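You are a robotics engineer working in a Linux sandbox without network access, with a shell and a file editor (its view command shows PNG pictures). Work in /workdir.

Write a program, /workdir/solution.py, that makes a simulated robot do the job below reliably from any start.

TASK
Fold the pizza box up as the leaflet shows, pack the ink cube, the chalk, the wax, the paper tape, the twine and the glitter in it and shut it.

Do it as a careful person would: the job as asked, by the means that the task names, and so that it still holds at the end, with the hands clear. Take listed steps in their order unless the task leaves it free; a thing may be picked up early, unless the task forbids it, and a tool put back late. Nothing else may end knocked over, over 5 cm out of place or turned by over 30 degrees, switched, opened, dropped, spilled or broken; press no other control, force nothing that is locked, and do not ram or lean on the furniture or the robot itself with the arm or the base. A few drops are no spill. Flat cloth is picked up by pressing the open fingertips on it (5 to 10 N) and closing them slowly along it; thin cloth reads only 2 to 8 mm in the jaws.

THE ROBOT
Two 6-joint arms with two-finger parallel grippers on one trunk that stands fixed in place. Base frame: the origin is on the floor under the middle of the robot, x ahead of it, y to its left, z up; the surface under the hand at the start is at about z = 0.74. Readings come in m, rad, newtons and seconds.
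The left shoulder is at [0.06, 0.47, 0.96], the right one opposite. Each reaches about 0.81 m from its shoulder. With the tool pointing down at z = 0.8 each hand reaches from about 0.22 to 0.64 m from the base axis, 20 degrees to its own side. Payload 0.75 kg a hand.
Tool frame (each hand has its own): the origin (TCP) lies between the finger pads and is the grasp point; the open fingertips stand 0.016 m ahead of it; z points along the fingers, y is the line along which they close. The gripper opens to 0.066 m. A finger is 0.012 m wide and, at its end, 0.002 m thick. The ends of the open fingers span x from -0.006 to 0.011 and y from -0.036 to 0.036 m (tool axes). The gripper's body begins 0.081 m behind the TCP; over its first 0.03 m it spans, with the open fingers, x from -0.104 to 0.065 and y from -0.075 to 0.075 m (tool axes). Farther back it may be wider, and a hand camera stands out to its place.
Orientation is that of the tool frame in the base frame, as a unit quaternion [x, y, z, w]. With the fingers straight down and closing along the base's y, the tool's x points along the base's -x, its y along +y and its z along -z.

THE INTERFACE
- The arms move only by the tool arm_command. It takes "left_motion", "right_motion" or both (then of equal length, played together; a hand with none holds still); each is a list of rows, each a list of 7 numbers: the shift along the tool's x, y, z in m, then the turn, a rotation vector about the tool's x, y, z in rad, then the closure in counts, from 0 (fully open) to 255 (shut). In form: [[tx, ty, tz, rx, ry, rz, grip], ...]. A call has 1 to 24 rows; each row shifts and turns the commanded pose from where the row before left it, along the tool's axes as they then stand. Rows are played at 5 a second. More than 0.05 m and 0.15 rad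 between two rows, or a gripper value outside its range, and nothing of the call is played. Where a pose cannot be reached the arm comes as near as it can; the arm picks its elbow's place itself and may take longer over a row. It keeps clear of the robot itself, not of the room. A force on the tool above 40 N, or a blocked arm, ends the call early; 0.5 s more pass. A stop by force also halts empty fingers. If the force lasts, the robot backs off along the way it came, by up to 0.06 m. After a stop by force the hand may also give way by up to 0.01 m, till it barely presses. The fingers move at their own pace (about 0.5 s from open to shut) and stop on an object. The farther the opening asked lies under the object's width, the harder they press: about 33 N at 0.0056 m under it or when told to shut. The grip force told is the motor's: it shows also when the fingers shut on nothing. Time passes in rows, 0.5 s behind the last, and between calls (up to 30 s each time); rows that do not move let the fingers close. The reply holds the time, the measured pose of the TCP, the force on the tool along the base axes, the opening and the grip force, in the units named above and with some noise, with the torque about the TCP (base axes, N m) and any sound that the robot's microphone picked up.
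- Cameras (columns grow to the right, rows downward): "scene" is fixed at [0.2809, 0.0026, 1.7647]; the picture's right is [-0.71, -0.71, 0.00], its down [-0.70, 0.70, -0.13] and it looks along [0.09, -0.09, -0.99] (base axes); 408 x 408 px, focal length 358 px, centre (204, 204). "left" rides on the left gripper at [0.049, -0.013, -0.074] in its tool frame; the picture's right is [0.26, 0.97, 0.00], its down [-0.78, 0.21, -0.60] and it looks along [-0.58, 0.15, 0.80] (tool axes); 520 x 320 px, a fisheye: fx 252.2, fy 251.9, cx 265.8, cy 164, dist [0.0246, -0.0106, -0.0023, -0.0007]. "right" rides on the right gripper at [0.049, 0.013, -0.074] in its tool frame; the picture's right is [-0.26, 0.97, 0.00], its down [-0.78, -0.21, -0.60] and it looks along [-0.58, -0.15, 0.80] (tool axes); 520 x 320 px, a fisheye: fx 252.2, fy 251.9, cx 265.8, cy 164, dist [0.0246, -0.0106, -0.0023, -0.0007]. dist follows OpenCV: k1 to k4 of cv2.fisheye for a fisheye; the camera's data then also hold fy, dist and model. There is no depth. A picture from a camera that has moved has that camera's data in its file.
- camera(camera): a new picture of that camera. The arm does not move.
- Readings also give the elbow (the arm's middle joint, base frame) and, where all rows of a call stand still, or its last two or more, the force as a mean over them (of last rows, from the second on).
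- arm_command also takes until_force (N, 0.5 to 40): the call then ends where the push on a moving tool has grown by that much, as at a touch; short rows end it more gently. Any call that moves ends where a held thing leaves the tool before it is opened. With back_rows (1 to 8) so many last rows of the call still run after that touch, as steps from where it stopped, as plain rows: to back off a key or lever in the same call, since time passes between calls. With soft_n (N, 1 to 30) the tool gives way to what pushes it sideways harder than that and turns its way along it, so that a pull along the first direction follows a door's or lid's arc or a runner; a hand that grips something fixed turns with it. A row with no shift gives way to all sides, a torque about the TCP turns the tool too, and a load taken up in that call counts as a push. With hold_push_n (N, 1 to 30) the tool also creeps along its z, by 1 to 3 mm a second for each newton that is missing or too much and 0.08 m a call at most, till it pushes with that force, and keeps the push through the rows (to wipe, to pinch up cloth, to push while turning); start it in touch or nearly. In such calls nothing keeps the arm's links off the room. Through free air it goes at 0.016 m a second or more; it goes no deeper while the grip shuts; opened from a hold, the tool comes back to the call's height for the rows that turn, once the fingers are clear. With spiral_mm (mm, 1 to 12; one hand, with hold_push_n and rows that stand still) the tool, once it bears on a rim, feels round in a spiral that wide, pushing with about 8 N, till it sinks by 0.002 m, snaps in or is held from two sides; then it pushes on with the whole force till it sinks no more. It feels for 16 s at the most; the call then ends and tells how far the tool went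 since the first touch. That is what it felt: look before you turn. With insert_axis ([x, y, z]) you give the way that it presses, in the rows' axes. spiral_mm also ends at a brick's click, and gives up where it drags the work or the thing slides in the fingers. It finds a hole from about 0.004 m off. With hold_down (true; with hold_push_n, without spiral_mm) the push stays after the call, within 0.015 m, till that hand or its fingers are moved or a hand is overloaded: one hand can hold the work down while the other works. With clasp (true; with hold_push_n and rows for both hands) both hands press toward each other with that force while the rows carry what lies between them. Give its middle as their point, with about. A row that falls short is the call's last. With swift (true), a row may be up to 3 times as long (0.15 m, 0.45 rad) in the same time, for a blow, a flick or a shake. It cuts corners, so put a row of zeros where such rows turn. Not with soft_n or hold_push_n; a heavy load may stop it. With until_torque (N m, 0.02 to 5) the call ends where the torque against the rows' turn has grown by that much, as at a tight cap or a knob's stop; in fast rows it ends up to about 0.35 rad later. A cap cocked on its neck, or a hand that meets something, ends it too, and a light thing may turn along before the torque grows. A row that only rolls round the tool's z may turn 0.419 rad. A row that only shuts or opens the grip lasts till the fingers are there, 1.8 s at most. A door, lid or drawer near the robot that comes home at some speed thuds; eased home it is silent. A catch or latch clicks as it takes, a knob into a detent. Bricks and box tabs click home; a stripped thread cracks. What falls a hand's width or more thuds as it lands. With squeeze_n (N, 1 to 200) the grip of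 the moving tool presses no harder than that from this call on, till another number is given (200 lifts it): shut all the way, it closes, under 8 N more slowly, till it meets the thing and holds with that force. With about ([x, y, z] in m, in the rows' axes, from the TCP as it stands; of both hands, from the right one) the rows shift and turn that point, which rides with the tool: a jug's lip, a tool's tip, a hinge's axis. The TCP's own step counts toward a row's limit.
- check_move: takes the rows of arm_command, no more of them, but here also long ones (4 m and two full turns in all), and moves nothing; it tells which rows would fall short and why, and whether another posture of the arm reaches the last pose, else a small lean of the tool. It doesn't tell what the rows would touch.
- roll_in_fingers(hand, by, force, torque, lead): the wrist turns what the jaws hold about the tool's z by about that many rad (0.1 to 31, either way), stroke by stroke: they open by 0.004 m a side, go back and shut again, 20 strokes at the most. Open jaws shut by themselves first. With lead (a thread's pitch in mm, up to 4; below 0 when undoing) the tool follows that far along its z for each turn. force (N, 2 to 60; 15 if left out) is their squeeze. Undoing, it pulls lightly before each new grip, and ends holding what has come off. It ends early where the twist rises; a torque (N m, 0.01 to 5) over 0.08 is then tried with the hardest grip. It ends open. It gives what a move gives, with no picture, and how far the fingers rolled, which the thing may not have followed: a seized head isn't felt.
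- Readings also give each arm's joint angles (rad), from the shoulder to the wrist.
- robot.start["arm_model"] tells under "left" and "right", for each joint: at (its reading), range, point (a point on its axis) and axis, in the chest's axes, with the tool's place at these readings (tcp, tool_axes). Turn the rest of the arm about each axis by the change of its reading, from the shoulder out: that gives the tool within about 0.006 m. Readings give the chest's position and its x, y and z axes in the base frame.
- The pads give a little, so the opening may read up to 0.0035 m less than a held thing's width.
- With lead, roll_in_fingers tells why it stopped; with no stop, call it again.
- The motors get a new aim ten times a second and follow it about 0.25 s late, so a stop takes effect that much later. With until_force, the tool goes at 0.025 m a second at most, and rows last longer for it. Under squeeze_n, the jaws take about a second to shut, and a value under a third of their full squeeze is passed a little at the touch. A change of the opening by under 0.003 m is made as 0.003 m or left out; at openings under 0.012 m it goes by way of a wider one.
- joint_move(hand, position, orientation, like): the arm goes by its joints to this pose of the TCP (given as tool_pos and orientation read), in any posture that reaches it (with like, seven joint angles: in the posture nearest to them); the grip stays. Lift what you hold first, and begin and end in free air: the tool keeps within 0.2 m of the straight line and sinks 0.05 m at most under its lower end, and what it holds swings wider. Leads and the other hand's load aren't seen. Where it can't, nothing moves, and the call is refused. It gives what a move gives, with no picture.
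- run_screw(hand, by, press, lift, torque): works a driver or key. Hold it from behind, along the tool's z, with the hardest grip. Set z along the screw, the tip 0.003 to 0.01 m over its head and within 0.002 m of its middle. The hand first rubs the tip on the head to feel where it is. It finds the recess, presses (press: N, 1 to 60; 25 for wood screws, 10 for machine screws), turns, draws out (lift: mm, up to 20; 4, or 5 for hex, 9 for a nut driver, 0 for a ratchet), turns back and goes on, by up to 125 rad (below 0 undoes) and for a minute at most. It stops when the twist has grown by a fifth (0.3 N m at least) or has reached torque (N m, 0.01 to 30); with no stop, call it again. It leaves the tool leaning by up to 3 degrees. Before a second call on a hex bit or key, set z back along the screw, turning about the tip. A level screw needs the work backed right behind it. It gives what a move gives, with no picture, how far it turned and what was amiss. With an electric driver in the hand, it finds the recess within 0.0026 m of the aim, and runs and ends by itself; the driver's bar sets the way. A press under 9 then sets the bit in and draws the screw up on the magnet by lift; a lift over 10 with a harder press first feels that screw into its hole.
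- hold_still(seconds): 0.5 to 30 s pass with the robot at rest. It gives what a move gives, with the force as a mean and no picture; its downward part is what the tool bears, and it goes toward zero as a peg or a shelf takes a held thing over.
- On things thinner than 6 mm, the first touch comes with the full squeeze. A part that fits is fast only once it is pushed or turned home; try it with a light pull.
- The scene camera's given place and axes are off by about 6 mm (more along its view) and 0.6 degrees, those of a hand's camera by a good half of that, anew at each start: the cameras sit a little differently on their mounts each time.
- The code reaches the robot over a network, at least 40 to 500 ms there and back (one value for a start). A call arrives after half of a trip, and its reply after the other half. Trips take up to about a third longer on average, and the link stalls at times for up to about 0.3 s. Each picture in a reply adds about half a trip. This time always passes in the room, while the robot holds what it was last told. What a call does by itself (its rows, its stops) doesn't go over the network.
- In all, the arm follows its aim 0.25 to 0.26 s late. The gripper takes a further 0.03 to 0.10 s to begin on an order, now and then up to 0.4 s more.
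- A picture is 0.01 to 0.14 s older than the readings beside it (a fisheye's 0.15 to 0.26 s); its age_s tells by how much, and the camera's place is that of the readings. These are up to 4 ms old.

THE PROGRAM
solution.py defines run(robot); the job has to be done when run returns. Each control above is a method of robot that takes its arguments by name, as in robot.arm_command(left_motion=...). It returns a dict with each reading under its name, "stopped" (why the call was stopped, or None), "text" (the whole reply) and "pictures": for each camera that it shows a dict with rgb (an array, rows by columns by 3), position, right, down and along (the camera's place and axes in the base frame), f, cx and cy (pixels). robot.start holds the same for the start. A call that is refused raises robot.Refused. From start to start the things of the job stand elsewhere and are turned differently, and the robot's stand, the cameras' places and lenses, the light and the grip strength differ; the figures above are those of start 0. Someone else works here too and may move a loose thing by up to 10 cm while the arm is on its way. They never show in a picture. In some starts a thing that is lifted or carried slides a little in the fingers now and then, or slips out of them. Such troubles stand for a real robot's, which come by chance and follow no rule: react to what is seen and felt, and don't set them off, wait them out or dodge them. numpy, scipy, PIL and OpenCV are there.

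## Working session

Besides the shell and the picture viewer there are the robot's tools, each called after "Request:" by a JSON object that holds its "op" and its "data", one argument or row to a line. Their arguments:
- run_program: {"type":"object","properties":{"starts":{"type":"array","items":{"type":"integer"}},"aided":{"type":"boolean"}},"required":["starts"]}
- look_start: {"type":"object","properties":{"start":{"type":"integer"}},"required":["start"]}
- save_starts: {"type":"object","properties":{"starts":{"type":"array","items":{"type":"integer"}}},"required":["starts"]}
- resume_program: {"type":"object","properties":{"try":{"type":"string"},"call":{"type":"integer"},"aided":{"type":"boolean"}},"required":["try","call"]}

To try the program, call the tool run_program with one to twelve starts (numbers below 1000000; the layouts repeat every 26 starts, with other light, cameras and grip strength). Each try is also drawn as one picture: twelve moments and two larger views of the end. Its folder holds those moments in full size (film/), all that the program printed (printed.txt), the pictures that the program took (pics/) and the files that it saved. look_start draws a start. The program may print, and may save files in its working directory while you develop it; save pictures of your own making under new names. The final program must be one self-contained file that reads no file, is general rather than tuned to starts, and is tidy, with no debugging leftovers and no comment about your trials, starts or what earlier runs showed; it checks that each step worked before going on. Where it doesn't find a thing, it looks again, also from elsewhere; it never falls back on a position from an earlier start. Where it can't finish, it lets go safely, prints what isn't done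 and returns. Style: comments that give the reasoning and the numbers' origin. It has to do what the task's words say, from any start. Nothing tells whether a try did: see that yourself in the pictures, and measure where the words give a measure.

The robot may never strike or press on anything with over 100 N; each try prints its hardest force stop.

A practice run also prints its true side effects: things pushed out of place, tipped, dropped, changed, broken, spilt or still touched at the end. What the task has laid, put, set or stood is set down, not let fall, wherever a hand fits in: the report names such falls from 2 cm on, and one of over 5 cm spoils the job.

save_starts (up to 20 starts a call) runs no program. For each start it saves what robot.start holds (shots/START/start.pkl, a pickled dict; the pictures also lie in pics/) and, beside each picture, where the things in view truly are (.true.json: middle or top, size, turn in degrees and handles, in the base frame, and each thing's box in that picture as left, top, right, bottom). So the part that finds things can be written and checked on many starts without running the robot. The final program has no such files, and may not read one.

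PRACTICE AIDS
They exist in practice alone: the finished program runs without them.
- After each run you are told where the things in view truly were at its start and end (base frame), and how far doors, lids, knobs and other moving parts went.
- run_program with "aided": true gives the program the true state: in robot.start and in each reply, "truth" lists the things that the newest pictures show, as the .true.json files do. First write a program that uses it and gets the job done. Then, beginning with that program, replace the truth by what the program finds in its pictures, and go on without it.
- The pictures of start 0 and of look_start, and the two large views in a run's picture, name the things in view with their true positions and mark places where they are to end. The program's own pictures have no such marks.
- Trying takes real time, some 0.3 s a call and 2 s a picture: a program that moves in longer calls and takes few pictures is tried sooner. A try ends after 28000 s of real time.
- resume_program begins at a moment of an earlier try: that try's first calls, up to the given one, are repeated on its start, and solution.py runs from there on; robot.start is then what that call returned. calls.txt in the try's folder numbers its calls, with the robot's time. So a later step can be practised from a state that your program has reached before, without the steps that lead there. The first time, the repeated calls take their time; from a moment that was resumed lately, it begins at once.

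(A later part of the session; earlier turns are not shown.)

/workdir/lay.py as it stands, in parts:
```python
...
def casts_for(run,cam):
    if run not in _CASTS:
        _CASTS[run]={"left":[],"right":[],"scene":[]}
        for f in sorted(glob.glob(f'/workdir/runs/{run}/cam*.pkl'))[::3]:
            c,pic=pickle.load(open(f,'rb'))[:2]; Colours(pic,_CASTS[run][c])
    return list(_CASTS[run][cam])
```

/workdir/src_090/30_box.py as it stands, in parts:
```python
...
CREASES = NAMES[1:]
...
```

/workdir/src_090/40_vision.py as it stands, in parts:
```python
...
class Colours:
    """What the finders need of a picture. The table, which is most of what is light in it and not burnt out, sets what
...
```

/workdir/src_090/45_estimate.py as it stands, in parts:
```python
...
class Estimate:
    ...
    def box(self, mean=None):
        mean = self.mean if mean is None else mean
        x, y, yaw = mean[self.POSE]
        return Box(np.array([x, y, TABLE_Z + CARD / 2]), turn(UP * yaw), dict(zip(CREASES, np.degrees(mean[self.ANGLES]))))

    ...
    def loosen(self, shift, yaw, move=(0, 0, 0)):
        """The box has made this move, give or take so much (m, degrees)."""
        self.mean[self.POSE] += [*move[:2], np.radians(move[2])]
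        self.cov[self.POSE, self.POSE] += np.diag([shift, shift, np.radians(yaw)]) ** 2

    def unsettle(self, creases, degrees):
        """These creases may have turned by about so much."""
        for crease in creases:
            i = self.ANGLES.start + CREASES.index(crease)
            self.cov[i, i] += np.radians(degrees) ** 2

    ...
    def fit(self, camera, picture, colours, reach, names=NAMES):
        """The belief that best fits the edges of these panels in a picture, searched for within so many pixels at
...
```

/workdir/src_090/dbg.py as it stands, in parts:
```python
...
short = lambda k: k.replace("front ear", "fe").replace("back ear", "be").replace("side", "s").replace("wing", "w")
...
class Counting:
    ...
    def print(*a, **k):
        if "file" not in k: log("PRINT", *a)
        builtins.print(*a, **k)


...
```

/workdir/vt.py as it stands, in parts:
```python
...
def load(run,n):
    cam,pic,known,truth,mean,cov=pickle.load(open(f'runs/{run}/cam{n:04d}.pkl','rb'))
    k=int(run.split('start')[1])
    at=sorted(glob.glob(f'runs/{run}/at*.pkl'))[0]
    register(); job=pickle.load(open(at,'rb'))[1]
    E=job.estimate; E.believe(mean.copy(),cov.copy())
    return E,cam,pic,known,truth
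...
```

Request:
{"op": "run_program", "data": {
  "starts": [1,3,5,7,12,19,23,9],
  "aided": true
}}

```text
start 1: the program ran to its end; ended at 1463 s after 581 calls; force stops 0; side effects: none; picture: runs/090_start1/film.png
truly, at the start (base frame, m): pizza box middle [0.375, 0.051, 0.741], turned -72.0 degrees; ink cube middle [0.593, 0.293, 0.757], turned 79.0 degrees; pizza box inside top [0.377, 0.051, 0.743], turned -72.0 degrees; chalk middle [0.518, 0.301, 0.757], turned 84.0 degrees; wax middle [0.443, 0.309, 0.757], turned 89.0 degrees; paper tape middle [0.57, -0.145, 0.757], turned 166.0 degrees; twine middle [0.558, -0.219, 0.757], turned 171.0 degrees; glitter middle [0.546, -0.293, 0.757], turned 176.0 degrees; pizza box right front ear middle [0.324, -0.078, 0.741], turned to 0.0 degrees (shut 90.0, open 0.0); pizza box left side middle [0.342, 0.152, 0.741], turned to 0.0 degrees (shut 90.0, open 0.0); pizza box left back ear middle [0.426, 0.179, 0.741], turned to 0.0 degrees (shut 90.0, open 0.0); pizza box right side middle [0.409, -0.05, 0.741], turned to 0.0 degrees (shut 90.0, open 0.0); pizza box left front ear middle [0.257, 0.123, 0.741], turned to 0.0 degrees (shut 90.0, open 0.0); pizza box front wall middle [0.291, 0.023, 0.741], turned to -0.0 degrees (shut 90.0, open 0.0); pizza box left lid wing middle [0.511, 0.198, 0.741], turned to 0.0 degrees (shut 90.0, open 0.0); pizza box wall top middle [0.269, 0.016, 0.741], turned to -0.0 degrees (shut 90.0, open 0.0)
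truly, at the end (base frame, m): pizza box middle [0.296, -0.007, 0.741], turned -99.0 degrees; ink cube middle [0.283, 0.045, 0.752], turned 80.0 degrees; pizza box inside top [0.297, -0.008, 0.743], turned -99.0 degrees; wax middle [0.276, -0.003, 0.752], turned 80.0 degrees; twine middle [0.267, -0.053, 0.752], turned 161.0 degrees; glitter middle [0.324, -0.06, 0.752], turned -178.0 degrees; first narrow board middle [0.522, 0.3, 0.744], turned 84.0 degrees
truly, parts that move: pizza box right front ear turns from 90 (shut) to 0 (open) degrees: 0 at the start, -27.8 to 151.9 on the way, 89.5 at the end; pizza box left side turns from 90 (shut) to 0 (open) degrees: 0 at the start, 0 to 149.3 on the way, 91.9 at the end; pizza box left back ear turns from 90 (shut) to 0 (open) degrees: 0 at the start, -39.5 to 151 on the way, 87.4 at the end; pizza box right side turns from 90 (shut) to 0 (open) degrees: 0 at the start, 0 to 146 on the way, 89.4 at the end; pizza box left front ear turns from 90 (shut) to 0 (open) degrees: 0 at the start, -39.6 to 151.8 on the way, 89.5 at the end; pizza box front wall turns from 90 (shut) to 0 (open) degrees: -0 at the start, -0 to 91.1 on the way, 89.2 at the end; pizza box left lid wing turns from 90 (shut) to 0 (open) degrees: 0 at the start, 0 to 166.3 on the way, 95.4 at the end; pizza box wall top turns from 90 (shut) to 0 (open) degrees: -0 at the start, -0 to 98 on the way, 90.1 at the end
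The box is folded, packed and shut.

start 3: the program ran to its end; ended at 1498 s after 630 calls; force stops 1, the hardest at 40 N; side effects: none; picture: runs/090_start3/film.png
truly, at the start (base frame, m): pizza box middle [0.345, -0.082, 0.741], turned -96.0 degrees; ink cube middle [0.398, 0.275, 0.757], turned -148.0 degrees; pizza box inside top [0.347, -0.082, 0.743], turned -96.0 degrees; chalk middle [0.444, 0.215, 0.757], turned -143.0 degrees; wax middle [0.49, 0.155, 0.757], turned -138.0 degrees; paper tape middle [0.49, -0.285, 0.757], turned 105.0 degrees; twine middle [0.42, -0.311, 0.757], turned 110.0 degrees; glitter middle [0.349, -0.337, 0.757], turned 115.0 degrees; second narrow board middle [0.42, -0.311, 0.744], turned 110.0 degrees; pizza box right lid wing middle [0.509, -0.195, 0.741], turned to 0.0 degrees (shut 90.0, open 0.0); pizza box right back ear middle [0.422, -0.196, 0.741], turned to 0.0 degrees (shut 90.0, open 0.0); pizza box right side middle [0.334, -0.187, 0.741], turned to 0.0 degrees (shut 90.0, open 0.0); pizza box left front ear middle [0.266, 0.033, 0.741], turned to 0.0 degrees (shut 90.0, open 0.0); pizza box lid middle [0.516, -0.099, 0.741], turned to 0.0 degrees (shut 90.0, open 0.0); pizza box back wall middle [0.433, -0.091, 0.741], turned to -0.0 degrees (shut 90.0, open 0.0); pizza box left side middle [0.356, 0.024, 0.741], turned to 0.0 degrees (shut 90.0, open 0.0)
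truly, at the end (base frame, m): pizza box middle [0.33, 0.01, 0.741], turned -83.0 degrees; ink cube middle [0.302, 0.055, 0.752], turned -172.0 degrees; pizza box inside top [0.331, 0.011, 0.743], turned -83.0 degrees; chalk middle [0.359, 0.064, 0.752], turned -173.0 degrees; wax middle [0.307, 0.003, 0.752], turned -98.0 degrees; paper tape middle [0.315, -0.04, 0.752], turned 111.0 degrees; twine middle [0.368, -0.033, 0.752], turned 118.0 degrees; glitter middle [0.362, 0.013, 0.752], turned 123.0 degrees; second narrow board middle [0.421, -0.31, 0.744], turned 110.0 degrees; first narrow board middle [0.445, 0.214, 0.744], turned -142.0 degrees; pizza box left side middle [0.32, 0.097, 0.761], turned to 89.5 degrees (shut 90.0, open 0.0); pizza box left lid wing middle [0.461, 0.108, 0.819], turned to 91.3 degrees (shut 90.0, open 0.0)
truly, parts that move: pizza box right lid wing turns from 90 (shut) to 0 (open) degrees: 0 at the start, 0 to 166.6 on the way, 95.8 at the end; pizza box right back ear turns from 90 (shut) to 0 (open) degrees: 0 at the start, -30 to 151.7 on the way, 87.5 at the end; pizza box right side turns from 90 (shut) to 0 (open) degrees: 0 at the start, 0 to 147.1 on the way, 92 at the end; pizza box left front ear turns from 90 (shut) to 0 (open) degrees: 0 at the start, -27.9 to 151.7 on the way, 89.5 at the end; pizza box lid turns from 90 (shut) to 0 (open) degrees: 0 at the start, -0.5 to 0.3 on the way, -0.5 at the end; pizza box back wall turns from 90 (shut) to 0 (open) degrees: -0 at the start, -0.4 to 42.5 on the way, 39.4 at the end; pizza box left side turns from 90 (shut) to 0 (open) degrees: 0 at the start, 0 to 146.3 on the way, 89.5 at the end; pizza box lid flap turns from 90 (shut) to 0 (open) degrees: 0 at the start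, 0 to 110.4 on the way, 60.9 at the end
fold the right side up: stopped in row 3 (left hand): the force on the tool passed its limit at 40 N (the readings are from after the stop)
shut the lid: the left hand does not make out the box
shut the lid: the back is not to be made out
shut the lid: the back is not to be made out
shut the lid: the back is not to be made out
shut the lid: the back is not to be made out
shut the lid: the back is not to be made out
Not done: shut the lid

start 5: the program ran to its end; ended at 1524 s after 607 calls; force stops 1, the hardest at 40 N; side effects: none; picture: runs/090_start5/film.png
truly, at the start (base frame, m): pizza box middle [0.363, -0.042, 0.741], turned -59.0 degrees; ink cube middle [0.357, 0.234, 0.757], turned -58.0 degrees; pizza box inside top [0.364, -0.041, 0.743], turned -59.0 degrees; chalk middle [0.417, 0.28, 0.757], turned -53.0 degrees; wax middle [0.476, 0.325, 0.757], turned -48.0 degrees; paper tape middle [0.494, -0.257, 0.757], turned 99.0 degrees; twine middle [0.421, -0.275, 0.757], turned 104.0 degrees; glitter middle [0.349, -0.293, 0.757], turned 109.0 degrees; second narrow board middle [0.421, -0.275, 0.744], turned 104.0 degrees; pizza box right side middle [0.418, -0.133, 0.741], turned to 0.0 degrees (shut 90.0, open 0.0); pizza box right front ear middle [0.341, -0.179, 0.741], turned to 0.0 degrees (shut 90.0, open 0.0); pizza box left back ear middle [0.383, 0.094, 0.741], turned to 0.0 degrees (shut 90.0, open 0.0); pizza box left lid wing middle [0.462, 0.131, 0.741], turned to 0.0 degrees (shut 90.0, open 0.0); pizza box right back ear middle [0.493, -0.086, 0.741], turned to 0.0 degrees (shut 90.0, open 0.0); first narrow board middle [0.417, 0.28, 0.744], turned -53.0 degrees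; pizza box left side middle [0.308, 0.049, 0.741], turned to 0.0 degrees (shut 90.0, open 0.0)
truly, at the end (base frame, m): pizza box middle [0.292, 0.004, 0.741], turned -76.0 degrees; pizza box inside top [0.294, 0.004, 0.743], turned -76.0 degrees; first narrow board middle [0.417, 0.28, 0.744], turned -53.0 degrees; second narrow board middle [0.421, -0.275, 0.744], turned 104.0 degrees; yellow gift box middle [0.57, 0.768, 0.774], turned -81.0 degrees
truly, parts that move: pizza box right side turns from 90 (shut) to 0 (open) degrees: 0 at the start, 0 to 147.9 on the way, 90.4 at the end; pizza box right front ear turns from 90 (shut) to 0 (open) degrees: 0 at the start, -33.6 to 151.2 on the way, 89.5 at the end; pizza box left back ear turns from 90 (shut) to 0 (open) degrees: 0 at the start, -52.6 to 151.5 on the way, 89.3 at the end; pizza box left lid wing turns from 90 (shut) to 0 (open) degrees: 0 at the start, 0 to 166 on the way, 90.8 at the end; pizza box right back ear turns from 90 (shut) to 0 (open) degrees: 0 at the start, -33.5 to 150.6 on the way, 89.3 at the end; pizza box left side turns from 90 (shut) to 0 (open) degrees: 0 at the start, 0 to 152.8 on the way, 89.9 at the end; pizza box front wall turns from 90 (shut) to 0 (open) degrees: -0 at the start, -0 to 90.8 on the way, 89.2 at the end; pizza box wall top turns from 90 (shut) to 0 (open) degrees: -0 at the start, -0 to 98.5 on the way, 85.2 at the end
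fold the right side up: stopped in row 3 (right hand): the force on the tool passed its limit at 40 N (the readings are from after the stop)
shut the lid: no free way for the right hand
The box is folded, packed and shut.

start 7: the program ran to its end; ended at 1252 s after 552 calls; force stops 0; side effects: none; picture: runs/090_start7/film.png
truly, at the start (base frame, m): pizza box middle [0.312, -0.066, 0.741], turned -53.0 degrees; ink cube middle [0.336, 0.292, 0.757], turned 167.0 degrees; pizza box inside top [0.313, -0.065, 0.743], turned -53.0 degrees; chalk middle [0.326, 0.217, 0.757], turned 172.0 degrees; wax middle [0.316, 0.143, 0.757], turned 177.0 degrees; paper tape middle [0.32, -0.401, 0.757], turned -37.0 degrees; twine middle [0.36, -0.337, 0.757], turned -32.0 degrees; glitter middle [0.4, -0.274, 0.757], turned -27.0 degrees; pizza box right side middle [0.376, -0.151, 0.741], turned to 0.0 degrees (shut 90.0, open 0.0); pizza box right front ear middle [0.304, -0.204, 0.741], turned to 0.0 degrees (shut 90.0, open 0.0); second narrow board middle [0.36, -0.337, 0.744], turned -32.0 degrees; pizza box right back ear middle [0.446, -0.098, 0.741], turned to 0.0 degrees (shut 90.0, open 0.0); pizza box front wall middle [0.241, -0.119, 0.741], turned to -0.0 degrees (shut 90.0, open 0.0); pizza box wall top middle [0.223, -0.133, 0.741], turned to -0.0 degrees (shut 90.0, open 0.0); pizza box inner wall middle [0.205, -0.146, 0.741], turned to 0.0 degrees (shut 90.0, open 0.0); pizza box back wall middle [0.383, -0.012, 0.741], turned to -0.0 degrees (shut 90.0, open 0.0)
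truly, at the end (base frame, m): pizza box middle [0.328, -0.022, 0.741], turned -79.0 degrees; pizza box inside top [0.329, -0.022, 0.743], turned -79.0 degrees; second narrow board middle [0.36, -0.337, 0.744], turned -32.0 degrees; first narrow board middle [0.326, 0.217, 0.744], turned 172.0 degrees; pizza box right side middle [0.344, -0.107, 0.761], turned to 90.5 degrees (shut 90.0, open 0.0)
truly, parts that move: pizza box right side turns from 90 (shut) to 0 (open) degrees: 0 at the start, 0 to 143.7 on the way, 90.5 at the end; pizza box right front ear turns from 90 (shut) to 0 (open) degrees: 0 at the start, -21.7 to 150.9 on the way, 89.5 at the end; pizza box right back ear turns from 90 (shut) to 0 (open) degrees: 0 at the start, -21.6 to 151.4 on the way, 89.3 at the end; pizza box front wall turns from 90 (shut) to 0 (open) degrees: -0 at the start, -0.1 to 91.7 on the way, 89.2 at the end; pizza box wall top turns from 90 (shut) to 0 (open) degrees: -0 at the start, -0 to 89.4 on the way, 87.2 at the end; pizza box inner wall turns from 90 (shut) to 0 (open) degrees: 0 at the start, -0.1 to 119.6 on the way, 91.7 at the end; pizza box back wall turns from 90 (shut) to 0 (open) degrees: -0 at the start, -0.3 to 90.6 on the way, 86.9 at the end; pizza box left back ear turns from 90 (shut) to 0 (open) degrees: 0 at the start, -27.9 to 151.9 on the way, 89.3 at the end
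The box is folded, packed and shut.

start 12: the program ran to its end; ended at 1406 s after 561 calls; force stops 0; side effects: none; picture: runs/090_start12/film.png
truly, at the start (base frame, m): pizza box middle [0.36, 0.059, 0.741], turned -97.0 degrees; ink cube middle [0.402, 0.259, 0.757], turned 39.0 degrees; pizza box inside top [0.362, 0.059, 0.743], turned -97.0 degrees; chalk middle [0.351, 0.313, 0.757], turned 44.0 degrees; wax middle [0.299, 0.367, 0.757], turned 49.0 degrees; paper tape middle [0.5, -0.153, 0.757], turned -177.0 degrees; twine middle [0.51, -0.227, 0.757], turned -172.0 degrees; glitter middle [0.52, -0.301, 0.757], turned -167.0 degrees; pizza box right side middle [0.348, -0.047, 0.741], turned to 0.0 degrees (shut 90.0, open 0.0); pizza box right front ear middle [0.258, -0.036, 0.741], turned to 0.0 degrees (shut 90.0, open 0.0); pizza box right back ear middle [0.435, -0.057, 0.741], turned to 0.0 degrees (shut 90.0, open 0.0); pizza box left side middle [0.373, 0.164, 0.741], turned to 0.0 degrees (shut 90.0, open 0.0); pizza box left front ear middle [0.284, 0.175, 0.741], turned to 0.0 degrees (shut 90.0, open 0.0); first narrow board middle [0.351, 0.313, 0.744], turned 44.0 degrees; pizza box left back ear middle [0.46, 0.153, 0.741], turned to 0.0 degrees (shut 90.0, open 0.0); pizza box front wall middle [0.272, 0.069, 0.741], turned to -0.0 degrees (shut 90.0, open 0.0)
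truly, at the end (base frame, m): pizza box middle [0.316, 0.009, 0.741], turned -86.0 degrees; pizza box inside top [0.318, 0.01, 0.743], turned -86.0 degrees; first narrow board middle [0.35, 0.313, 0.744], turned 44.0 degrees; second narrow board middle [0.51, -0.227, 0.744], turned -172.0 degrees
truly, parts that move: pizza box right side turns from 90 (shut) to 0 (open) degrees: 0 at the start, 0 to 152.5 on the way, 91.9 at the end; pizza box right front ear turns from 90 (shut) to 0 (open) degrees: 0 at the start, -51.6 to 151.4 on the way, 89.5 at the end; pizza box right back ear turns from 90 (shut) to 0 (open) degrees: 0 at the start, -51.6 to 150.9 on the way, 89.4 at the end; pizza box left side turns from 90 (shut) to 0 (open) degrees: 0 at the start, 0 to 149.9 on the way, 90 at the end; pizza box left front ear turns from 90 (shut) to 0 (open) degrees: 0 at the start, -41.8 to 150.9 on the way, 89.5 at the end; pizza box left back ear turns from 90 (shut) to 0 (open) degrees: 0 at the start, -41.8 to 151.3 on the way, 86.2 at the end; pizza box front wall turns from 90 (shut) to 0 (open) degrees: -0 at the start, -0 to 90.8 on the way, 89.2 at the end; pizza box right lid wing turns from 90 (shut) to 0 (open) degrees: 0 at the start, 0 to 162.3 on the way, 92 at the end
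The box is folded, packed and shut.

start 19: the program ran to its end; ended at 1436 s after 634 calls; force stops 1, the hardest at 40 N; side effects: none; picture: runs/090_start19/film.png
truly, at the start (base frame, m): pizza box middle [0.345, -0.093, 0.741], turned -73.0 degrees; ink cube middle [0.62, 0.112, 0.757], turned 71.0 degrees; pizza box inside top [0.347, -0.092, 0.743], turned -73.0 degrees; chalk middle [0.547, 0.13, 0.757], turned 76.0 degrees; wax middle [0.475, 0.148, 0.757], turned 81.0 degrees; paper tape middle [0.477, -0.345, 0.757], turned -115.0 degrees; twine middle [0.547, -0.371, 0.757], turned -110.0 degrees; glitter middle [0.618, -0.396, 0.757], turned -105.0 degrees; pizza box right front ear middle [0.289, -0.22, 0.741], turned to 0.0 degrees (shut 90.0, open 0.0); pizza box right side middle [0.376, -0.194, 0.741], turned to 0.0 degrees (shut 90.0, open 0.0); pizza box right back ear middle [0.46, -0.169, 0.741], turned to 0.0 degrees (shut 90.0, open 0.0); pizza box front wall middle [0.26, -0.118, 0.741], turned to -0.0 degrees (shut 90.0, open 0.0); pizza box wall top middle [0.238, -0.124, 0.741], turned to -0.0 degrees (shut 90.0, open 0.0); pizza box inner wall middle [0.217, -0.131, 0.741], turned to 0.0 degrees (shut 90.0, open 0.0); pizza box back wall middle [0.431, -0.067, 0.741], turned to -0.0 degrees (shut 90.0, open 0.0); yellow gift box middle [0.62, 0.668, 0.774], turned -81.0 degrees
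truly, at the end (base frame, m): pizza box middle [0.328, 0.002, 0.741], turned -93.0 degrees; ink cube middle [0.365, 0.002, 0.752], turned 86.0 degrees; pizza box inside top [0.33, 0.002, 0.743], turned -93.0 degrees; chalk middle [0.312, 0.056, 0.752], turned 86.0 degrees; paper tape middle [0.303, -0.045, 0.752], turned -103.0 degrees; twine middle [0.308, 0.004, 0.752], turned -99.0 degrees; glitter middle [0.358, -0.049, 0.752], turned -94.0 degrees; second narrow board middle [0.546, -0.371, 0.744], turned -110.0 degrees
truly, parts that move: pizza box right front ear turns from 90 (shut) to 0 (open) degrees: 0 at the start, -19.8 to 151.5 on the way, 89.6 at the end; pizza box right side turns from 90 (shut) to 0 (open) degrees: 0 at the start, 0 to 143.1 on the way, 88.4 at the end; pizza box right back ear turns from 90 (shut) to 0 (open) degrees: 0 at the start, -19.8 to 151.9 on the way, 85.5 at the end; pizza box front wall turns from 90 (shut) to 0 (open) degrees: -0 at the start, -0 to 90.9 on the way, 89.2 at the end; pizza box wall top turns from 90 (shut) to 0 (open) degrees: -0 at the start, -0 to 85.9 on the way, 85.8 at the end; pizza box inner wall turns from 90 (shut) to 0 (open) degrees: 0 at the start, 0 to 110.4 on the way, 93.1 at the end; pizza box back wall turns from 90 (shut) to 0 (open) degrees: -0 at the start, -0.4 to 90.6 on the way, 86.9 at the end; pizza box left side turns from 90 (shut) to 0 (open) degrees: 0 at the start, 0 to 149.3 on the way, 89.7 at the end
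fold the right front ear in: no free way for the right hand
fold the right wing up: stopped in row 2 (left hand): the force on the tool passed its limit at 40 N (the readings are from after the stop) (hand on the other arm)
pack the ink cube: no hand can bring it into the box
The box is folded, packed and shut.

start 23: the program ran to its end; ended at 1460 s after 622 calls; force stops 0; side effects: none; picture: runs/090_start23/film.png
truly, at the start (base frame, m): pizza box middle [0.365, -0.168, 0.741], turned -73.0 degrees; ink cube middle [0.388, 0.154, 0.757], turned -88.0 degrees; pizza box inside top [0.367, -0.167, 0.743], turned -73.0 degrees; chalk middle [0.463, 0.163, 0.757], turned -83.0 degrees; wax middle [0.537, 0.172, 0.757], turned -78.0 degrees; paper tape middle [0.55, -0.351, 0.757], turned 100.0 degrees; twine middle [0.478, -0.371, 0.757], turned 105.0 degrees; glitter middle [0.406, -0.39, 0.757], turned 110.0 degrees; pizza box left back ear middle [0.417, -0.04, 0.741], turned to 0.0 degrees (shut 90.0, open 0.0); first narrow board middle [0.463, 0.163, 0.744], turned -83.0 degrees; pizza box left side middle [0.333, -0.066, 0.741], turned to 0.0 degrees (shut 90.0, open 0.0); pizza box right front ear middle [0.311, -0.296, 0.741], turned to 0.0 degrees (shut 90.0, open 0.0); pizza box right side middle [0.397, -0.269, 0.741], turned to 0.0 degrees (shut 90.0, open 0.0); pizza box front wall middle [0.28, -0.194, 0.741], turned to -0.0 degrees (shut 90.0, open 0.0); pizza box left lid wing middle [0.503, -0.023, 0.741], turned to 0.0 degrees (shut 90.0, open 0.0); pizza box wall top middle [0.259, -0.201, 0.741], turned to -0.0 degrees (shut 90.0, open 0.0)
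truly, at the end (base frame, m): pizza box middle [0.342, -0.012, 0.741], turned -95.0 degrees; ink cube middle [0.324, 0.039, 0.752], turned -96.0 degrees; pizza box inside top [0.344, -0.012, 0.743], turned -95.0 degrees; wax middle [0.32, -0.01, 0.752], turned -96.0 degrees; paper tape middle [0.318, -0.059, 0.752], turned 97.0 degrees; twine middle [0.375, -0.061, 0.752], turned 115.0 degrees; glitter middle [0.38, -0.014, 0.752], turned 107.0 degrees; second narrow board middle [0.478, -0.371, 0.744], turned 105.0 degrees; first narrow board middle [0.462, 0.163, 0.744], turned -83.0 degrees; pizza box right side middle [0.335, -0.098, 0.761], turned to 89.7 degrees (shut 90.0, open 0.0)
truly, parts that move: pizza box left back ear turns from 90 (shut) to 0 (open) degrees: 0 at the start, -36.6 to 152.1 on the way, 89.4 at the end; pizza box left side turns from 90 (shut) to 0 (open) degrees: 0 at the start, 0 to 148.7 on the way, 92 at the end; pizza box right front ear turns from 90 (shut) to 0 (open) degrees: 0 at the start, -34.5 to 151.4 on the way, 89.5 at the end; pizza box right side turns from 90 (shut) to 0 (open) degrees: 0 at the start, 0 to 148.1 on the way, 89.7 at the end; pizza box front wall turns from 90 (shut) to 0 (open) degrees: -0 at the start, -0.1 to 91 on the way, 89.2 at the end; pizza box left lid wing turns from 90 (shut) to 0 (open) degrees: 0 at the start, 0 to 168.1 on the way, 91.3 at the end; pizza box wall top turns from 90 (shut) to 0 (open) degrees: -0 at the start, -0 to 98.2 on the way, 88.6 at the end; pizza box inner wall turns from 90 (shut) to 0 (open) degrees: 0 at the start, -1.2 to 117.6 on the way, 90.4 at the end
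raise the front wall: not as it should be yet
The box is folded, packed and shut.

start 9: the program ran to its end; ended at 1293 s after 493 calls; force stops 4, the hardest at 40 N; side effects: none; picture: runs/090_start9/film.png
truly, at the start (base frame, m): pizza box middle [0.313, 0.031, 0.741], turned -120.0 degrees; ink cube middle [0.334, 0.274, 0.757], turned -105.0 degrees; pizza box inside top [0.315, 0.03, 0.743], turned -120.0 degrees; chalk middle [0.408, 0.261, 0.757], turned -100.0 degrees; wax middle [0.481, 0.248, 0.757], turned -95.0 degrees; paper tape middle [0.536, -0.322, 0.757], turned 49.0 degrees; twine middle [0.475, -0.278, 0.757], turned 54.0 degrees; glitter middle [0.414, -0.234, 0.757], turned 59.0 degrees; pizza box left side middle [0.366, 0.123, 0.741], turned to 0.0 degrees (shut 90.0, open 0.0); first narrow board middle [0.408, 0.261, 0.744], turned -100.0 degrees; pizza box left front ear middle [0.288, 0.168, 0.741], turned to 0.0 degrees (shut 90.0, open 0.0); pizza box left back ear middle [0.442, 0.08, 0.741], turned to 0.0 degrees (shut 90.0, open 0.0); pizza box right back ear middle [0.338, -0.104, 0.741], turned to 0.0 degrees (shut 90.0, open 0.0); pizza box right lid wing middle [0.418, -0.139, 0.741], turned to 0.0 degrees (shut 90.0, open 0.0); pizza box right side middle [0.261, -0.061, 0.741], turned to 0.0 degrees (shut 90.0, open 0.0); pizza box front wall middle [0.236, 0.075, 0.741], turned to -0.0 degrees (shut 90.0, open 0.0)
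truly, at the end (base frame, m): pizza box middle [0.375, 0.094, 0.742], turned -98.0 degrees; ink cube middle [0.334, 0.274, 0.757], turned -105.0 degrees; pizza box inside top [0.377, 0.094, 0.743], turned -98.0 degrees; chalk middle [0.408, 0.261, 0.757], turned -100.0 degrees; wax middle [0.481, 0.248, 0.757], turned -95.0 degrees; paper tape middle [0.536, -0.322, 0.757], turned 49.0 degrees; twine middle [0.475, -0.278, 0.757], turned 54.0 degrees; glitter middle [0.414, -0.234, 0.757], turned 59.0 degrees; first narrow board middle [0.408, 0.261, 0.744], turned -100.0 degrees; second narrow board middle [0.475, -0.278, 0.744], turned 54.0 degrees; pizza box left side middle [0.387, 0.182, 0.761], turned to 84.4 degrees (shut 90.0, open 0.0); pizza box left front ear middle [0.317, 0.167, 0.763], turned to 85.9 degrees (shut 90.0, open 0.0); pizza box left back ear middle [0.451, 0.151, 0.763], turned to 85.3 degrees (shut 90.0, open 0.0); yellow gift box middle [0.57, 0.768, 0.774], turned -81.0 degrees; pizza box inner wall middle [0.274, 0.108, 0.776], turned to 28.3 degrees (shut 90.0, open 0.0); pizza box wall top middle [0.268, 0.109, 0.754], turned to 66.7 degrees (shut 90.0, open 0.0)
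truly, parts that move: pizza box left side turns from 90 (shut) to 0 (open) degrees: 0 at the start, 0 to 146.1 on the way, 84.4 at the end; pizza box left front ear turns from 90 (shut) to 0 (open) degrees: 0 at the start, -27.9 to 151.5 on the way, 85.9 at the end; pizza box left back ear turns from 90 (shut) to 0 (open) degrees: 0 at the start, -27.9 to 151.3 on the way, 85.3 at the end; pizza box right back ear turns from 90 (shut) to 0 (open) degrees: 0 at the start, -25.5 to 151.4 on the way, 85.5 at the end; pizza box right lid wing turns from 90 (shut) to 0 (open) degrees: 0 at the start, 0 to 0 on the way, 0 at the end; pizza box right side turns from 90 (shut) to 0 (open) degrees: 0 at the start, 0 to 145.2 on the way, 75.3 at the end; pizza box front wall turns from 90 (shut) to 0 (open) degrees: -0 at the start, -0.2 to 91.2 on the way, 13.7 at the end; pizza box back wall turns from 90 (shut) to 0 (open) degrees: -0 at the start, -0.4 to 0.3 on the way, 0.2 at the end
roll the front wall over and lock it: not as it should be yet
roll the front wall over and lock it: stopped in row 3 (left hand): the force on the tool passed its limit at 40 N (the readings are from after the stop)
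roll the front wall over and lock it: stopped in row 5 (left hand): the force on the tool passed its limit at 40 N (the readings are from after the stop)
roll the front wall over and lock it: stopped in row 5 (left hand): the force on the tool passed its limit at 40 N (the readings are from after the stop)
roll the front wall over and lock it: stopped in row 5 (left hand): the force on the tool passed its limit at 40 N (the readings are from after the stop)
roll the front wall over and lock it: not as it should be yet
Not done: roll the front wall over and lock it; fold the left wing up; fold the right wing up; fold the lid's flap up; raise the back wall; make room for the lid; pack the ink cube; pack the chalk; pack the wax; pack the paper tape; pack the twine; pack the glitter; see that all is in the box; shut the lid
```

```bash
cd /workdir; cat seg.sh lg.sh; grep -nE "PRINT|!!" runs/090_start3/log.txt | cut -c1-220
```

```text
#!/bin/bash
# usage: seg.sh run from-call to-call
./lg.sh $1 | awk -v a=$2 -v b=$3 'match($0,/\[[0-9]+\]/){n=substr($0,RSTART+1,RLENGTH-2)+0} n>=a&&n<=b' | cut -c1-175
#!/bin/bash
# usage: lg.sh run [from-pattern [to-pattern]] : the log without the settled creases
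awk -v a="${2:-.}" -v b="${3:-XXXX}" '$0~a{f=1} f&&$0~b{exit} f' runs/$1/log.txt | sed -E 's/((s|be|fe)[+-]=(8[0-9]|90)|(front|top|inner)=(8[6-9]|9[0-3]))(\/[0-9]+)? //g; s/\. / /g; s/\.\]/]/g; s/\[ +/[/g; s/([^ ]) +/\1 /g; s/^ +/ /' | cut -c1-190
44:   !! call 54 arm_command stopped: stopped in row 3 (left hand): the force on the tool passed its limit at 40 N (the readings are from after the stop); the commanded pose is now the mea
45:PRINT fold the right side up: stopped in row 3 (left hand): the force on the tool passed its limit at 40 N (the readings are from after the stop)
250:   !! call 292 heard click, click
509:PRINT shut the lid: the left hand does not make out the box
518:PRINT shut the lid: the back is not to be made out
524:PRINT shut the lid: the back is not to be made out
530:PRINT shut the lid: the back is not to be made out
536:PRINT shut the lid: the back is not to be made out
542:PRINT shut the lid: the back is not to be made out
544:PRINT Not done: shut the lid
```

```bash
cd /workdir; ./seg.sh 090_start3 545 600; ./seg.sh 090_start3 44 56
```

```text
 [546] travel r [-33 -67 53] lag [-2 -1 -7] F [-4 -4 5] o 0 | top=85 inner=94 back=40 w-=96 [-1.6 1.2 -0.1]
[547] look r False 0.49 err [-1.6 1.2 -0.1] top=85/90 inner=94/89 back=40/42 0.2s
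 [548] lower_lid r [-31 -64 38] lag [-1 2 -2] F [-3 -7 13] o 0 | top=85 inner=94 back=40 [-2.6 -0.8 -0.1]
 [549] lower_lid r [-32 -62 38] lag [-0 1 0] F [-3 -4 22] o 0 | top=85 inner=94 back=40 s-=92 [-2.6 -0.8 -0.1]
[552] look l False 0.44 err [-2.6 -0.8 -0.1] top=85/90 inner=94/89 flap=61/62 s-=92/89 w-=96/96 0.2s
PRINT shut the lid: the left hand does not make out the box
[552] WITHDRAW 
 [556] withdraw r [-30 -59 39] lag [2 2 0] F [-5 -7 13] o 0 | top=85 inner=94 back=39 flap=61 s-=92 [-4.6 -3.8 -0.1]
 [557] withdraw r [-38 -79 80] lag [-2 -0 -8] F [6 4 -10] o 0 | top=85 inner=94 flap=61 s-=92 [-2.6 -0.8 -0.1]
[561] watch: MOVED [473 30 7] [142.7 20.2 0.3]
[562] survey [473 30 7] 0.54 [142.8 20.1 0.4] boards 2 leaflet [[636.0, -243.0], [724.0, 257.0]] ink c:1.11/143 chalk:1.14/143 wax:1.12/144 paper:1.13/145 twine:1.07/146 glitt
[564] look l ['back', 'lid', 'flap'] False 0.08 err [142.8 20.1 0.4] back=39/88 lid=0/89 flap=61/88 w+=91/94 w-=96/96 1.5s
[567] look l ['back', 'lid', 'flap'] False 0.07 err [142.8 20.1 0.4] back=39/88 lid=0/89 flap=61/88 w+=91/94 w-=96/96 1.3s
[570] look l ['back', 'lid', 'flap'] False 0.06 err [142.8 20.1 0.4] back=39/88 lid=0/89 flap=61/88 w+=91/94 w-=96/96 1.0s
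PRINT shut the lid: the back is not to be made out
[570] WITHDRAW 
[576] survey [476 33 10] 0.57 [145.8 22.5 2.8] boards 2 leaflet [[635.0, -243.0], [720.0, 239.0]] ink c:1.11/144 chalk:1.14/145 wax:1.12/148 paper:1.13/150 twine:1.07/152 glit
[578] look l ['back', 'lid', 'flap'] False 0.09 err [145.8 22.5 2.8] back=39/93 lid=0/86 flap=61/88 w+=91/94 w-=96/96 1.5s
[581] look l ['back', 'lid', 'flap'] False 0.00 err [145.8 22.5 2.8] back=39/93 lid=0/86 flap=61/88 w+=91/94 w-=96/96 1.1s
[584] look l ['back', 'lid', 'flap'] False 0.10 err [145.8 22.5 2.8] back=39/93 lid=0/86 flap=61/88 w+=91/94 w-=96/96 1.3s
PRINT shut the lid: the back is not to be made out
[584] WITHDRAW 
[590] survey [477 33 10] 0.59 [146.8 23.4 2.8] boards 2 leaflet [[636.0, -243.0], [721.0, 240.0]] ink c:1.11/145 chalk:1.14/146 wax:1.12/149 paper:1.13/151 twine:1.07/153 glit
[592] look l ['back', 'lid', 'flap'] False 0.04 err [146.8 23.4 2.8] back=39/94 lid=0/90 flap=61/88 w+=91/93 w-=96/96 1.4s
[595] look l ['back', 'lid', 'flap'] False 0.06 err [146.8 23.4 2.8] back=39/94 lid=0/90 flap=61/88 w+=91/93 w-=96/96 0.9s
[598] look l ['back', 'lid', 'flap'] False 0.00 err [146.8 23.4 2.8] back=39/94 lid=0/90 flap=61/88 w+=91/93 w-=96/96 1.5s
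PRINT shut the lid: the back is not to be made out
[598] WITHDRAW 
 [44] lift_edge r [0 -89 10] lag [0 0 1] F [0 -15 -11] o 66 l [-2 28 4] lag [-0 2 -1] F [6 6 28] o 0 | s-=9 [-3.1 -0.4 0.2]
 [45] lift_edge r [1 -89 11] lag [1 0 0] F [-4 -21 -10] o 66 l [-2 28 4] lag [-0 2 -1] F [7 6 28] o 0 | s-=10 [-3.1 -0.4 0.2]
 [46] lift_edge r [1 -89 12] lag [1 0 1] F [-4 -21 -11] o 66 l [-2 28 4] lag [-0 2 -1] F [7 6 30] o 0 | s-=11 [-3.1 -0.4 0.2]
 [47] lift_edge r [1 -89 13] lag [1 0 0] F [-3 -21 -10] o 66 l [-2 29 4] lag [-0 2 -1] F [3 9 29] o 0 | s-=13 [-3.1 -0.4 -0.8]
 [48] lift_edge r [1 -88 16] lag [1 1 3] F [-3 -22 -10] o 66 l [-2 29 4] lag [-0 2 -1] F [5 7 30] o 0 | s-=17 [-3.1 -0.4 -0.8]
 [49] lift_edge r [2 -86 19] lag [2 2 4] F [-0 -17 -7] o 66 l [-2 29 4] lag [-0 3 -1] F [-1 13 30] o 0 | s-=22 [-4.1 -1.4 -0.8]
 [50] lift_edge r [0 -95 10] lag [0 1 -1] F [7 7 -6] o 66 l [-2 29 4] lag [-0 3 -0] F [-8 10 29] o 0 | s-=7 [-4.1 -1.4 -0.8]
 [51] lift_edge r [1 -97 44] lag [1 0 0] F [1 2 -8] o 66 | s-=7 [-4.1 -1.4 -0.8]
[51] lifted 23 s-=7
[52] look r True 0.72 err [-3.6 1.3 -0.1] s-=7/7 0.3s
 !! call 54 arm_command stopped: stopped in row 3 (left hand): the force on the tool passed its limit at 40 N (the readings are from after the stop); the commanded pose is now
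PRINT fold the right side up: stopped in row 3 (left hand): the force on the tool passed its limit at 40 N (the readings are from after the stop)
[54] WITHDRAW 
 [55] withdraw l [0 28 5] lag [0 0 0] F [1 0 2] o 0 | s-=34 [-5.6 -0.7 -1.1]
 [56] withdraw l [-2 41 56] lag [-2 0 -4] F [8 -11 -7] o 0 | s-=16 [-6.6 -7.7 -0.1]
```

```bash
cd /workdir; cat src/42_top.py | sed -n 1,75p; export OMP_NUM_THREADS=1 OPENBLAS_NUM_THREADS=1; python3 vt.py v/a.png 090_start3:547 090_start3:552
```

```text
# ---------------------------------------------------------------- the table from above

BOARD = np.array([0.24, 0.085, 0.008])   # the two boards that the things lie on, as measured in pictures


class Chart:
    """A picture redrawn as the map of a level plane: columns along x, rows along y, one every `step` metres."""

    def __init__(self, view, z=TABLE_Z, low=(0.12, -0.62), high=(0.92, 0.62), step=0.003):
        self.view, self.z, self.low, self.step = view, z, np.array(low), step
        x, y = (np.arange(a, b, step) for a, b in zip(low, high))
        self.points = np.stack(np.broadcast_arrays(x, y[:, None], z), -1)
        self.uv = view.project(self.points)

    def of(self, image):
        return sample(image, self.uv)

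    def cells(self, points):
        """Where points at any height show on the map."""
        eye = self.view.position
        on_plane = eye + (points - eye) * (eye[2] - self.z) / (eye[2] - points[..., 2:])
        return (on_plane[..., :2] - self.low) / self.step

    def mask(self, outlines):
        mask = np.zeros(self.uv.shape[:2], np.uint8)
        for outline in outlines:
            cv2.fillPoly(mask, [np.int32(np.round(self.cells(outline) * 8))], 1, shift=3)
        return mask

    def match(self, evidence, outlines, pivot, turns_tried):
        """The move (x, y, degrees about the pivot) that best lays a shape on evidence between 1 (for it) and -1
        (against it), with nothing for it in a margin around; the score of that move, and that of none."""
        best, still = (-np.inf, None), 0.0
        for degrees in turns_tried:
            mask = self.mask([(outline - pivot) @ about(UP, degrees).T + pivot for outline in outlines])
            wider = cv2.dilate(mask, disc(4))
            x, y, width, height = cv2.boundingRect(wider)
            kernel = np.float32(2.0 * mask - wider)[y:y + height, x:x + width] / wider.sum()
            scores = cv2.filter2D(evidence, -1, kernel, borderType=cv2.BORDER_CONSTANT)
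            here = np.array([x + width // 2, y + height // 2])
            _, score, _, there = cv2.minMaxLoc(scores)
            best = max(best, (score, [*(there - here) * self.step, degrees]), key=lambda pair: pair[0])
            still = scores[here[1], here[0]] if degrees == 0 else still
        return np.array(best[1]), best[0], still


def box_outlines(box):
    return [box.on(name, RINGS[name]) for name in NAMES]


def find_box(view, colours, box, turns_tried):
    """The move that lays the box best on what is pink in the scene picture, its score, and that of no move."""
    chart = Chart(view)
    return chart.match(chart.of(np.clip((colours.pink - 0.17) / 0.1, -1, 1) * colours.free),
                       box_outlines(box), box.origin, turns_tried)


def rectangle(length, width):
    return np.array([(-1, -1, 0), (1, -1, 0), (1, 1, 0), (-1, 1, 0)]) * [length / 2, width / 2, 0]


def find_boards(view, colours):
    """The corners of the two boards' tops. Wood is warmer than the table, and not pink."""
    chart, middle = Chart(view, TABLE_Z + BOARD[2]), np.array([0.45, 0, TABLE_Z + BOARD[2]])
    wood = np.where(colours.pink > 0.17, -1, np.clip((colours.warm - 0.13) / 0.06, -1, 1)) * colours.free
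    evidence, boards = chart.of(np.float32(wood)), []
    evidence[chart.points[..., 0] > 0.72] = -1
    for _ in range(2):
        move, score, _ = chart.match(evidence, [middle + rectangle(*BOARD[:2])], middle, np.arange(-90, 90, 2))
        if score > 0.45:
            boards.append(middle + [*move[:2], 0] + rectangle(*BOARD[:2]) @ about(UP, move[2]).T)
            evidence[chart.mask(boards) > 0] = -1
    return boards
090_start3:547 0.9441340782122905 {'front': (89, 89), 'top': (85, 85), 'inner': (94, 94), 'back': (40, 39), 'flap': (61, 61), 's+': (90, 90), 'fe+': (90, 90), 'be+': (85, 85), 'w+': (91, 92), 's-': (89, 90), 'fe-': (90, 90), 'be-': (85, 85), 'w-': (96, 96)}
090_start3:552 0.937007874015748 {'front': (89, 89), 'top': (85, 85), 'inner': (94, 94), 'back': (40, 40), 'flap': (61, 61), 's+': (90, 90), 'fe+': (90, 90), 'be+': (85, 85), 'w+': (91, 91), 's-': (92, 92), 'fe-': (90, 90), 'be-': (88, 87), 'w-': (96, 96)}
```

View /workdir/v/a.png

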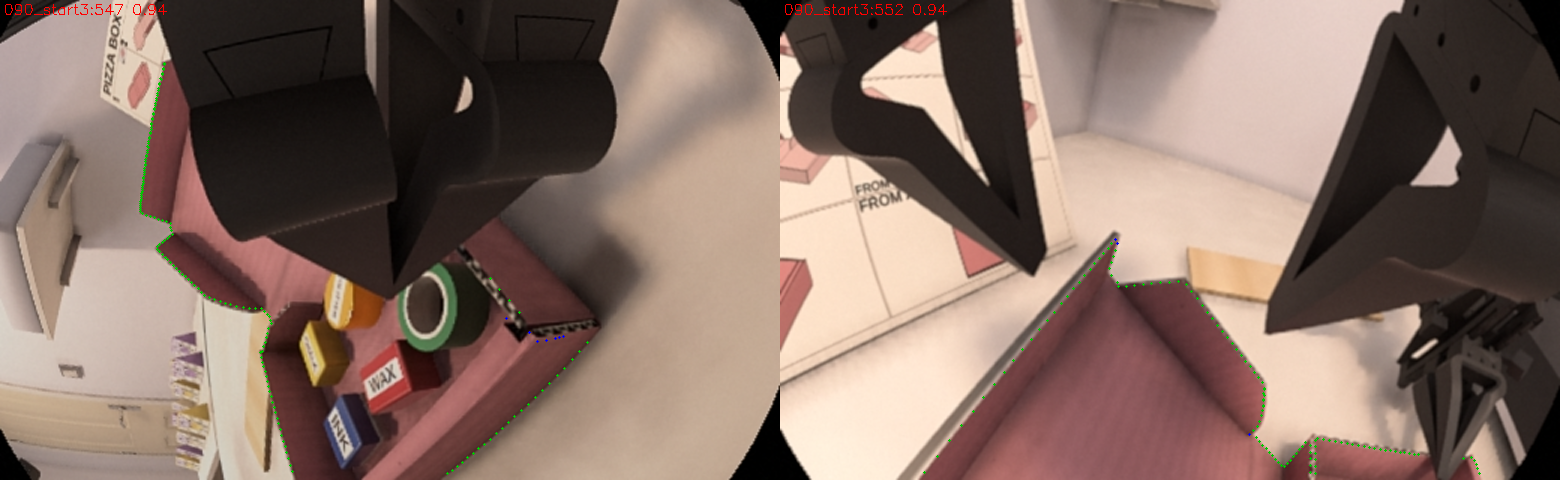

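```bash
cd /workdir; export OMP_NUM_THREADS=1 OPENBLAS_NUM_THREADS=1; cat > t31.py <<'EOF'
from vt import *
for a in sys.argv[1:]:
    run,n=a.split(':')
    for uns,loose in ((0,0),(1,0),(3,0.003)):
        E,cam,pic,known,truth=load(run,int(n)); C=Colours(pic,casts_for(run,cam))
        if not uns: print({short(k):(round(known.get(k,0)),round(E.box().angles[k],1),round(np.degrees(E.cov[33+i,33+i]**.5),1)) for i,k in enumerate(CREASES)})
        E.unsettle(CREASES,uns); E.loosen(loose,loose*500)
        m,c,v,share=E.fit(cam,pic,C,30); b=E.box(m)
        print(a,uns,'%.2f'%share,((b.origin[:2]-known['box'][:2])*1000).round(1),{short(k):round(b.angles[k]-known.get(k,0),1) for k in CREASES if abs(b.angles[k]-known.get(k,0))>1.5})
EOF
python3 t31.py 090_start3:547 090_start3:552; grep -h "look" runs/090_*/log.txt | awk '{for(i=1;i<=NF;i++) if($i=="True"||$i=="False") print int($(i+1)*10)}' | sort -n | uniq -c; ./seg.sh 090_start3 400 546 | grep look | cut -c1-150
```

```text
{'front': (89, np.float64(89.6), np.float64(0.2)), 'top': (85, np.float64(89.6), np.float64(2.3)), 'inner': (94, np.float64(89.3), np.float64(2.7)), 'back': (40, np.float64(42.1), np.float64(0.4)), 'lid': (0, np.float64(0.6), np.float64(0.6)), 'flap': (61, np.float64(62.1), np.float64(0.5)), 's+': (90, np.float64(90.1), np.float64(0.1)), 'fe+': (90, np.float64(89.0), np.float64(2.0)), 'be+': (85, np.float64(84.4), np.float64(0.2)), 'w+': (91, np.float64(93.9), np.float64(0.3)), 's-': (89, np.float64(89.1), np.float64(0.1)), 'fe-': (90, np.float64(88.9), np.float64(2.0)), 'be-': (85, np.float64(85.6), np.float64(0.2)), 'w-': (96, np.float64(96.0), np.float64(0.2))}
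090_start3:547 0 0.48 [-1.6  1.5] {'top': np.float64(4.4), 'inner': np.float64(-4.5), 'back': np.float64(2.4), 'w+': np.float64(2.6)}
090_start3:547 1 0.97 [-1.4  1.4] {'top': np.float64(4.4), 'inner': np.float64(-4.5), 'w+': np.float64(2.0)}
090_start3:547 3 0.99 [-2.   2.6] {'top': np.float64(4.5), 'inner': np.float64(-4.5), 'w+': np.float64(1.6)}
{'front': (89, np.float64(89.6), np.float64(0.2)), 'top': (85, np.float64(89.6), np.float64(2.3)), 'inner': (94, np.float64(89.3), np.float64(2.7)), 'back': (40, np.float64(42.1), np.float64(0.4)), 'lid': (0, np.float64(0.6), np.float64(0.6)), 'flap': (61, np.float64(62.1), np.float64(0.5)), 's+': (90, np.float64(90.1), np.float64(0.1)), 'fe+': (90, np.float64(89.0), np.float64(2.0)), 'be+': (85, np.float64(84.4), np.float64(0.2)), 'w+': (91, np.float64(93.9), np.float64(0.3)), 's-': (92, np.float64(89.1), np.float64(0.1)), 'fe-': (90, np.float64(88.9), np.float64(2.0)), 'be-': (88, np.float64(85.6), np.float64(0.2)), 'w-': (96, np.float64(96.0), np.float64(0.2))}
090_start3:552 0 0.44 [-3.1 -0.5] {'top': np.float64(4.4), 'inner': np.float64(-4.5), 'back': np.float64(2.5), 'w+': np.float64(2.5), 's-': np.float64(-2.9), 'be-': np.float64(-1.9)}
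090_start3:552 1 0.97 [-3.3 -0.3] {'top': np.float64(4.5), 'inner': np.float64(-4.5), 'w+': np.float64(2.5), 's-': np.float64(-2.1), 'be-': np.float64(-1.8)}
090_start3:552 3 0.96 [-2.4  2.1] {'top': np.float64(4.5), 'inner': np.float64(-4.5), 'back': np.float64(1.8), 'lid': np.float64(-1.9), 'w+': np.float64(2.6), 's-': np.float64(-2.4), 'be-': np.float64(-1.7)}
     12 0
      1 1
      2 2
      4 4
      8 5
     16 6
     72 7
    205 8
    339 9
     10 10
[416] look r True 0.96 err [-2.5 0.9 0.1] flap=6/7 w+=98/100 w-=96/96 0.3s
[422] look r ['flap'] True 0.93 err [-2.5 1 0.1] flap=61/62 w+=98/100 w-=96/96 0.7s
[427] look l True 0.79 err [-2.4 0.3 0 ] top=85/89 inner=94/89 0.2s
[433] look l True 0.79 err [-2 0.1 0.4] top=85/89 inner=94/89 0.3s
[437] look r True 0.90 err [-2.3 -0.1 0.4] top=85/89 inner=94/89 0.3s
[443] look l True 0.81 err [-3.3 -1.1 0.4] top=85/89 inner=94/89 w+=98/100 0.2s
[450] look l ['back'] True 0.78 err [-3.3 -1.1 0.2] top=85/89 inner=94/89 back=42/44 w+=91/94 0.7s
[457] look l True 0.97 err [-3.5 0.2 0 ] top=85/89 inner=94/89 back=42/43 w+=91/94 0.3s
[463] look l True 0.97 err [-3.7 0.3 -0.2] top=85/89 inner=94/89 back=42/43 w+=91/94 0.3s
[469] look l True 0.90 err [-3.7 0 -0.2] top=85/89 inner=94/89 back=42/43 0.3s
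[474] look l True 0.78 err [-3.5 -0.4 0.3] top=85/90 inner=94/89 back=41/43 0.3s
[481] look l True 0.94 err [-3.7 -0.5 0.7] top=85/90 inner=94/89 back=41/43 w+=91/94 0.3s
[486] look l True 0.94 err [-3.3 -0.2 0.6] top=85/89 inner=94/89 back=40/43 w+=91/94 0.3s
[494] look l True 0.64 err [-4.2 -0.3 0.4] top=85/89 inner=94/89 back=40/43 0.2s
[499] look l True 0.90 err [-3.4 0.2 0.1] top=85/89 inner=94/89 0.3s
[508] look r True 0.85 err [-1.9 0.8 0.1] top=85/89 inner=94/89 back=40/42 0.3s
[513] look r True 0.89 err [-1.9 1.1 -0 ] top=85/89 inner=94/89 back=40/42 0.3s
[520] look r True 0.83 err [-1.5 1.7 0 ] top=85/89 inner=94/89 back=40/42 w-=96/96 0.3s
[525] look r True 0.86 err [-1.9 0.9 -0.3] top=85/89 inner=94/89 back=40/42 w-=96/96 0.3s
[533] look r True 0.90 err [-2.4 0.6 -0.3] top=85/90 inner=94/89 back=40/42 0.2s
[538] look r True 0.95 err [-1.3 1.2 -0.2] top=85/90 inner=94/89 back=40/42 0.3s
[543] look l True 0.52 err [-1.6 1.2 -0.1] top=85/90 inner=94/89 back=40/42 0.3s
```

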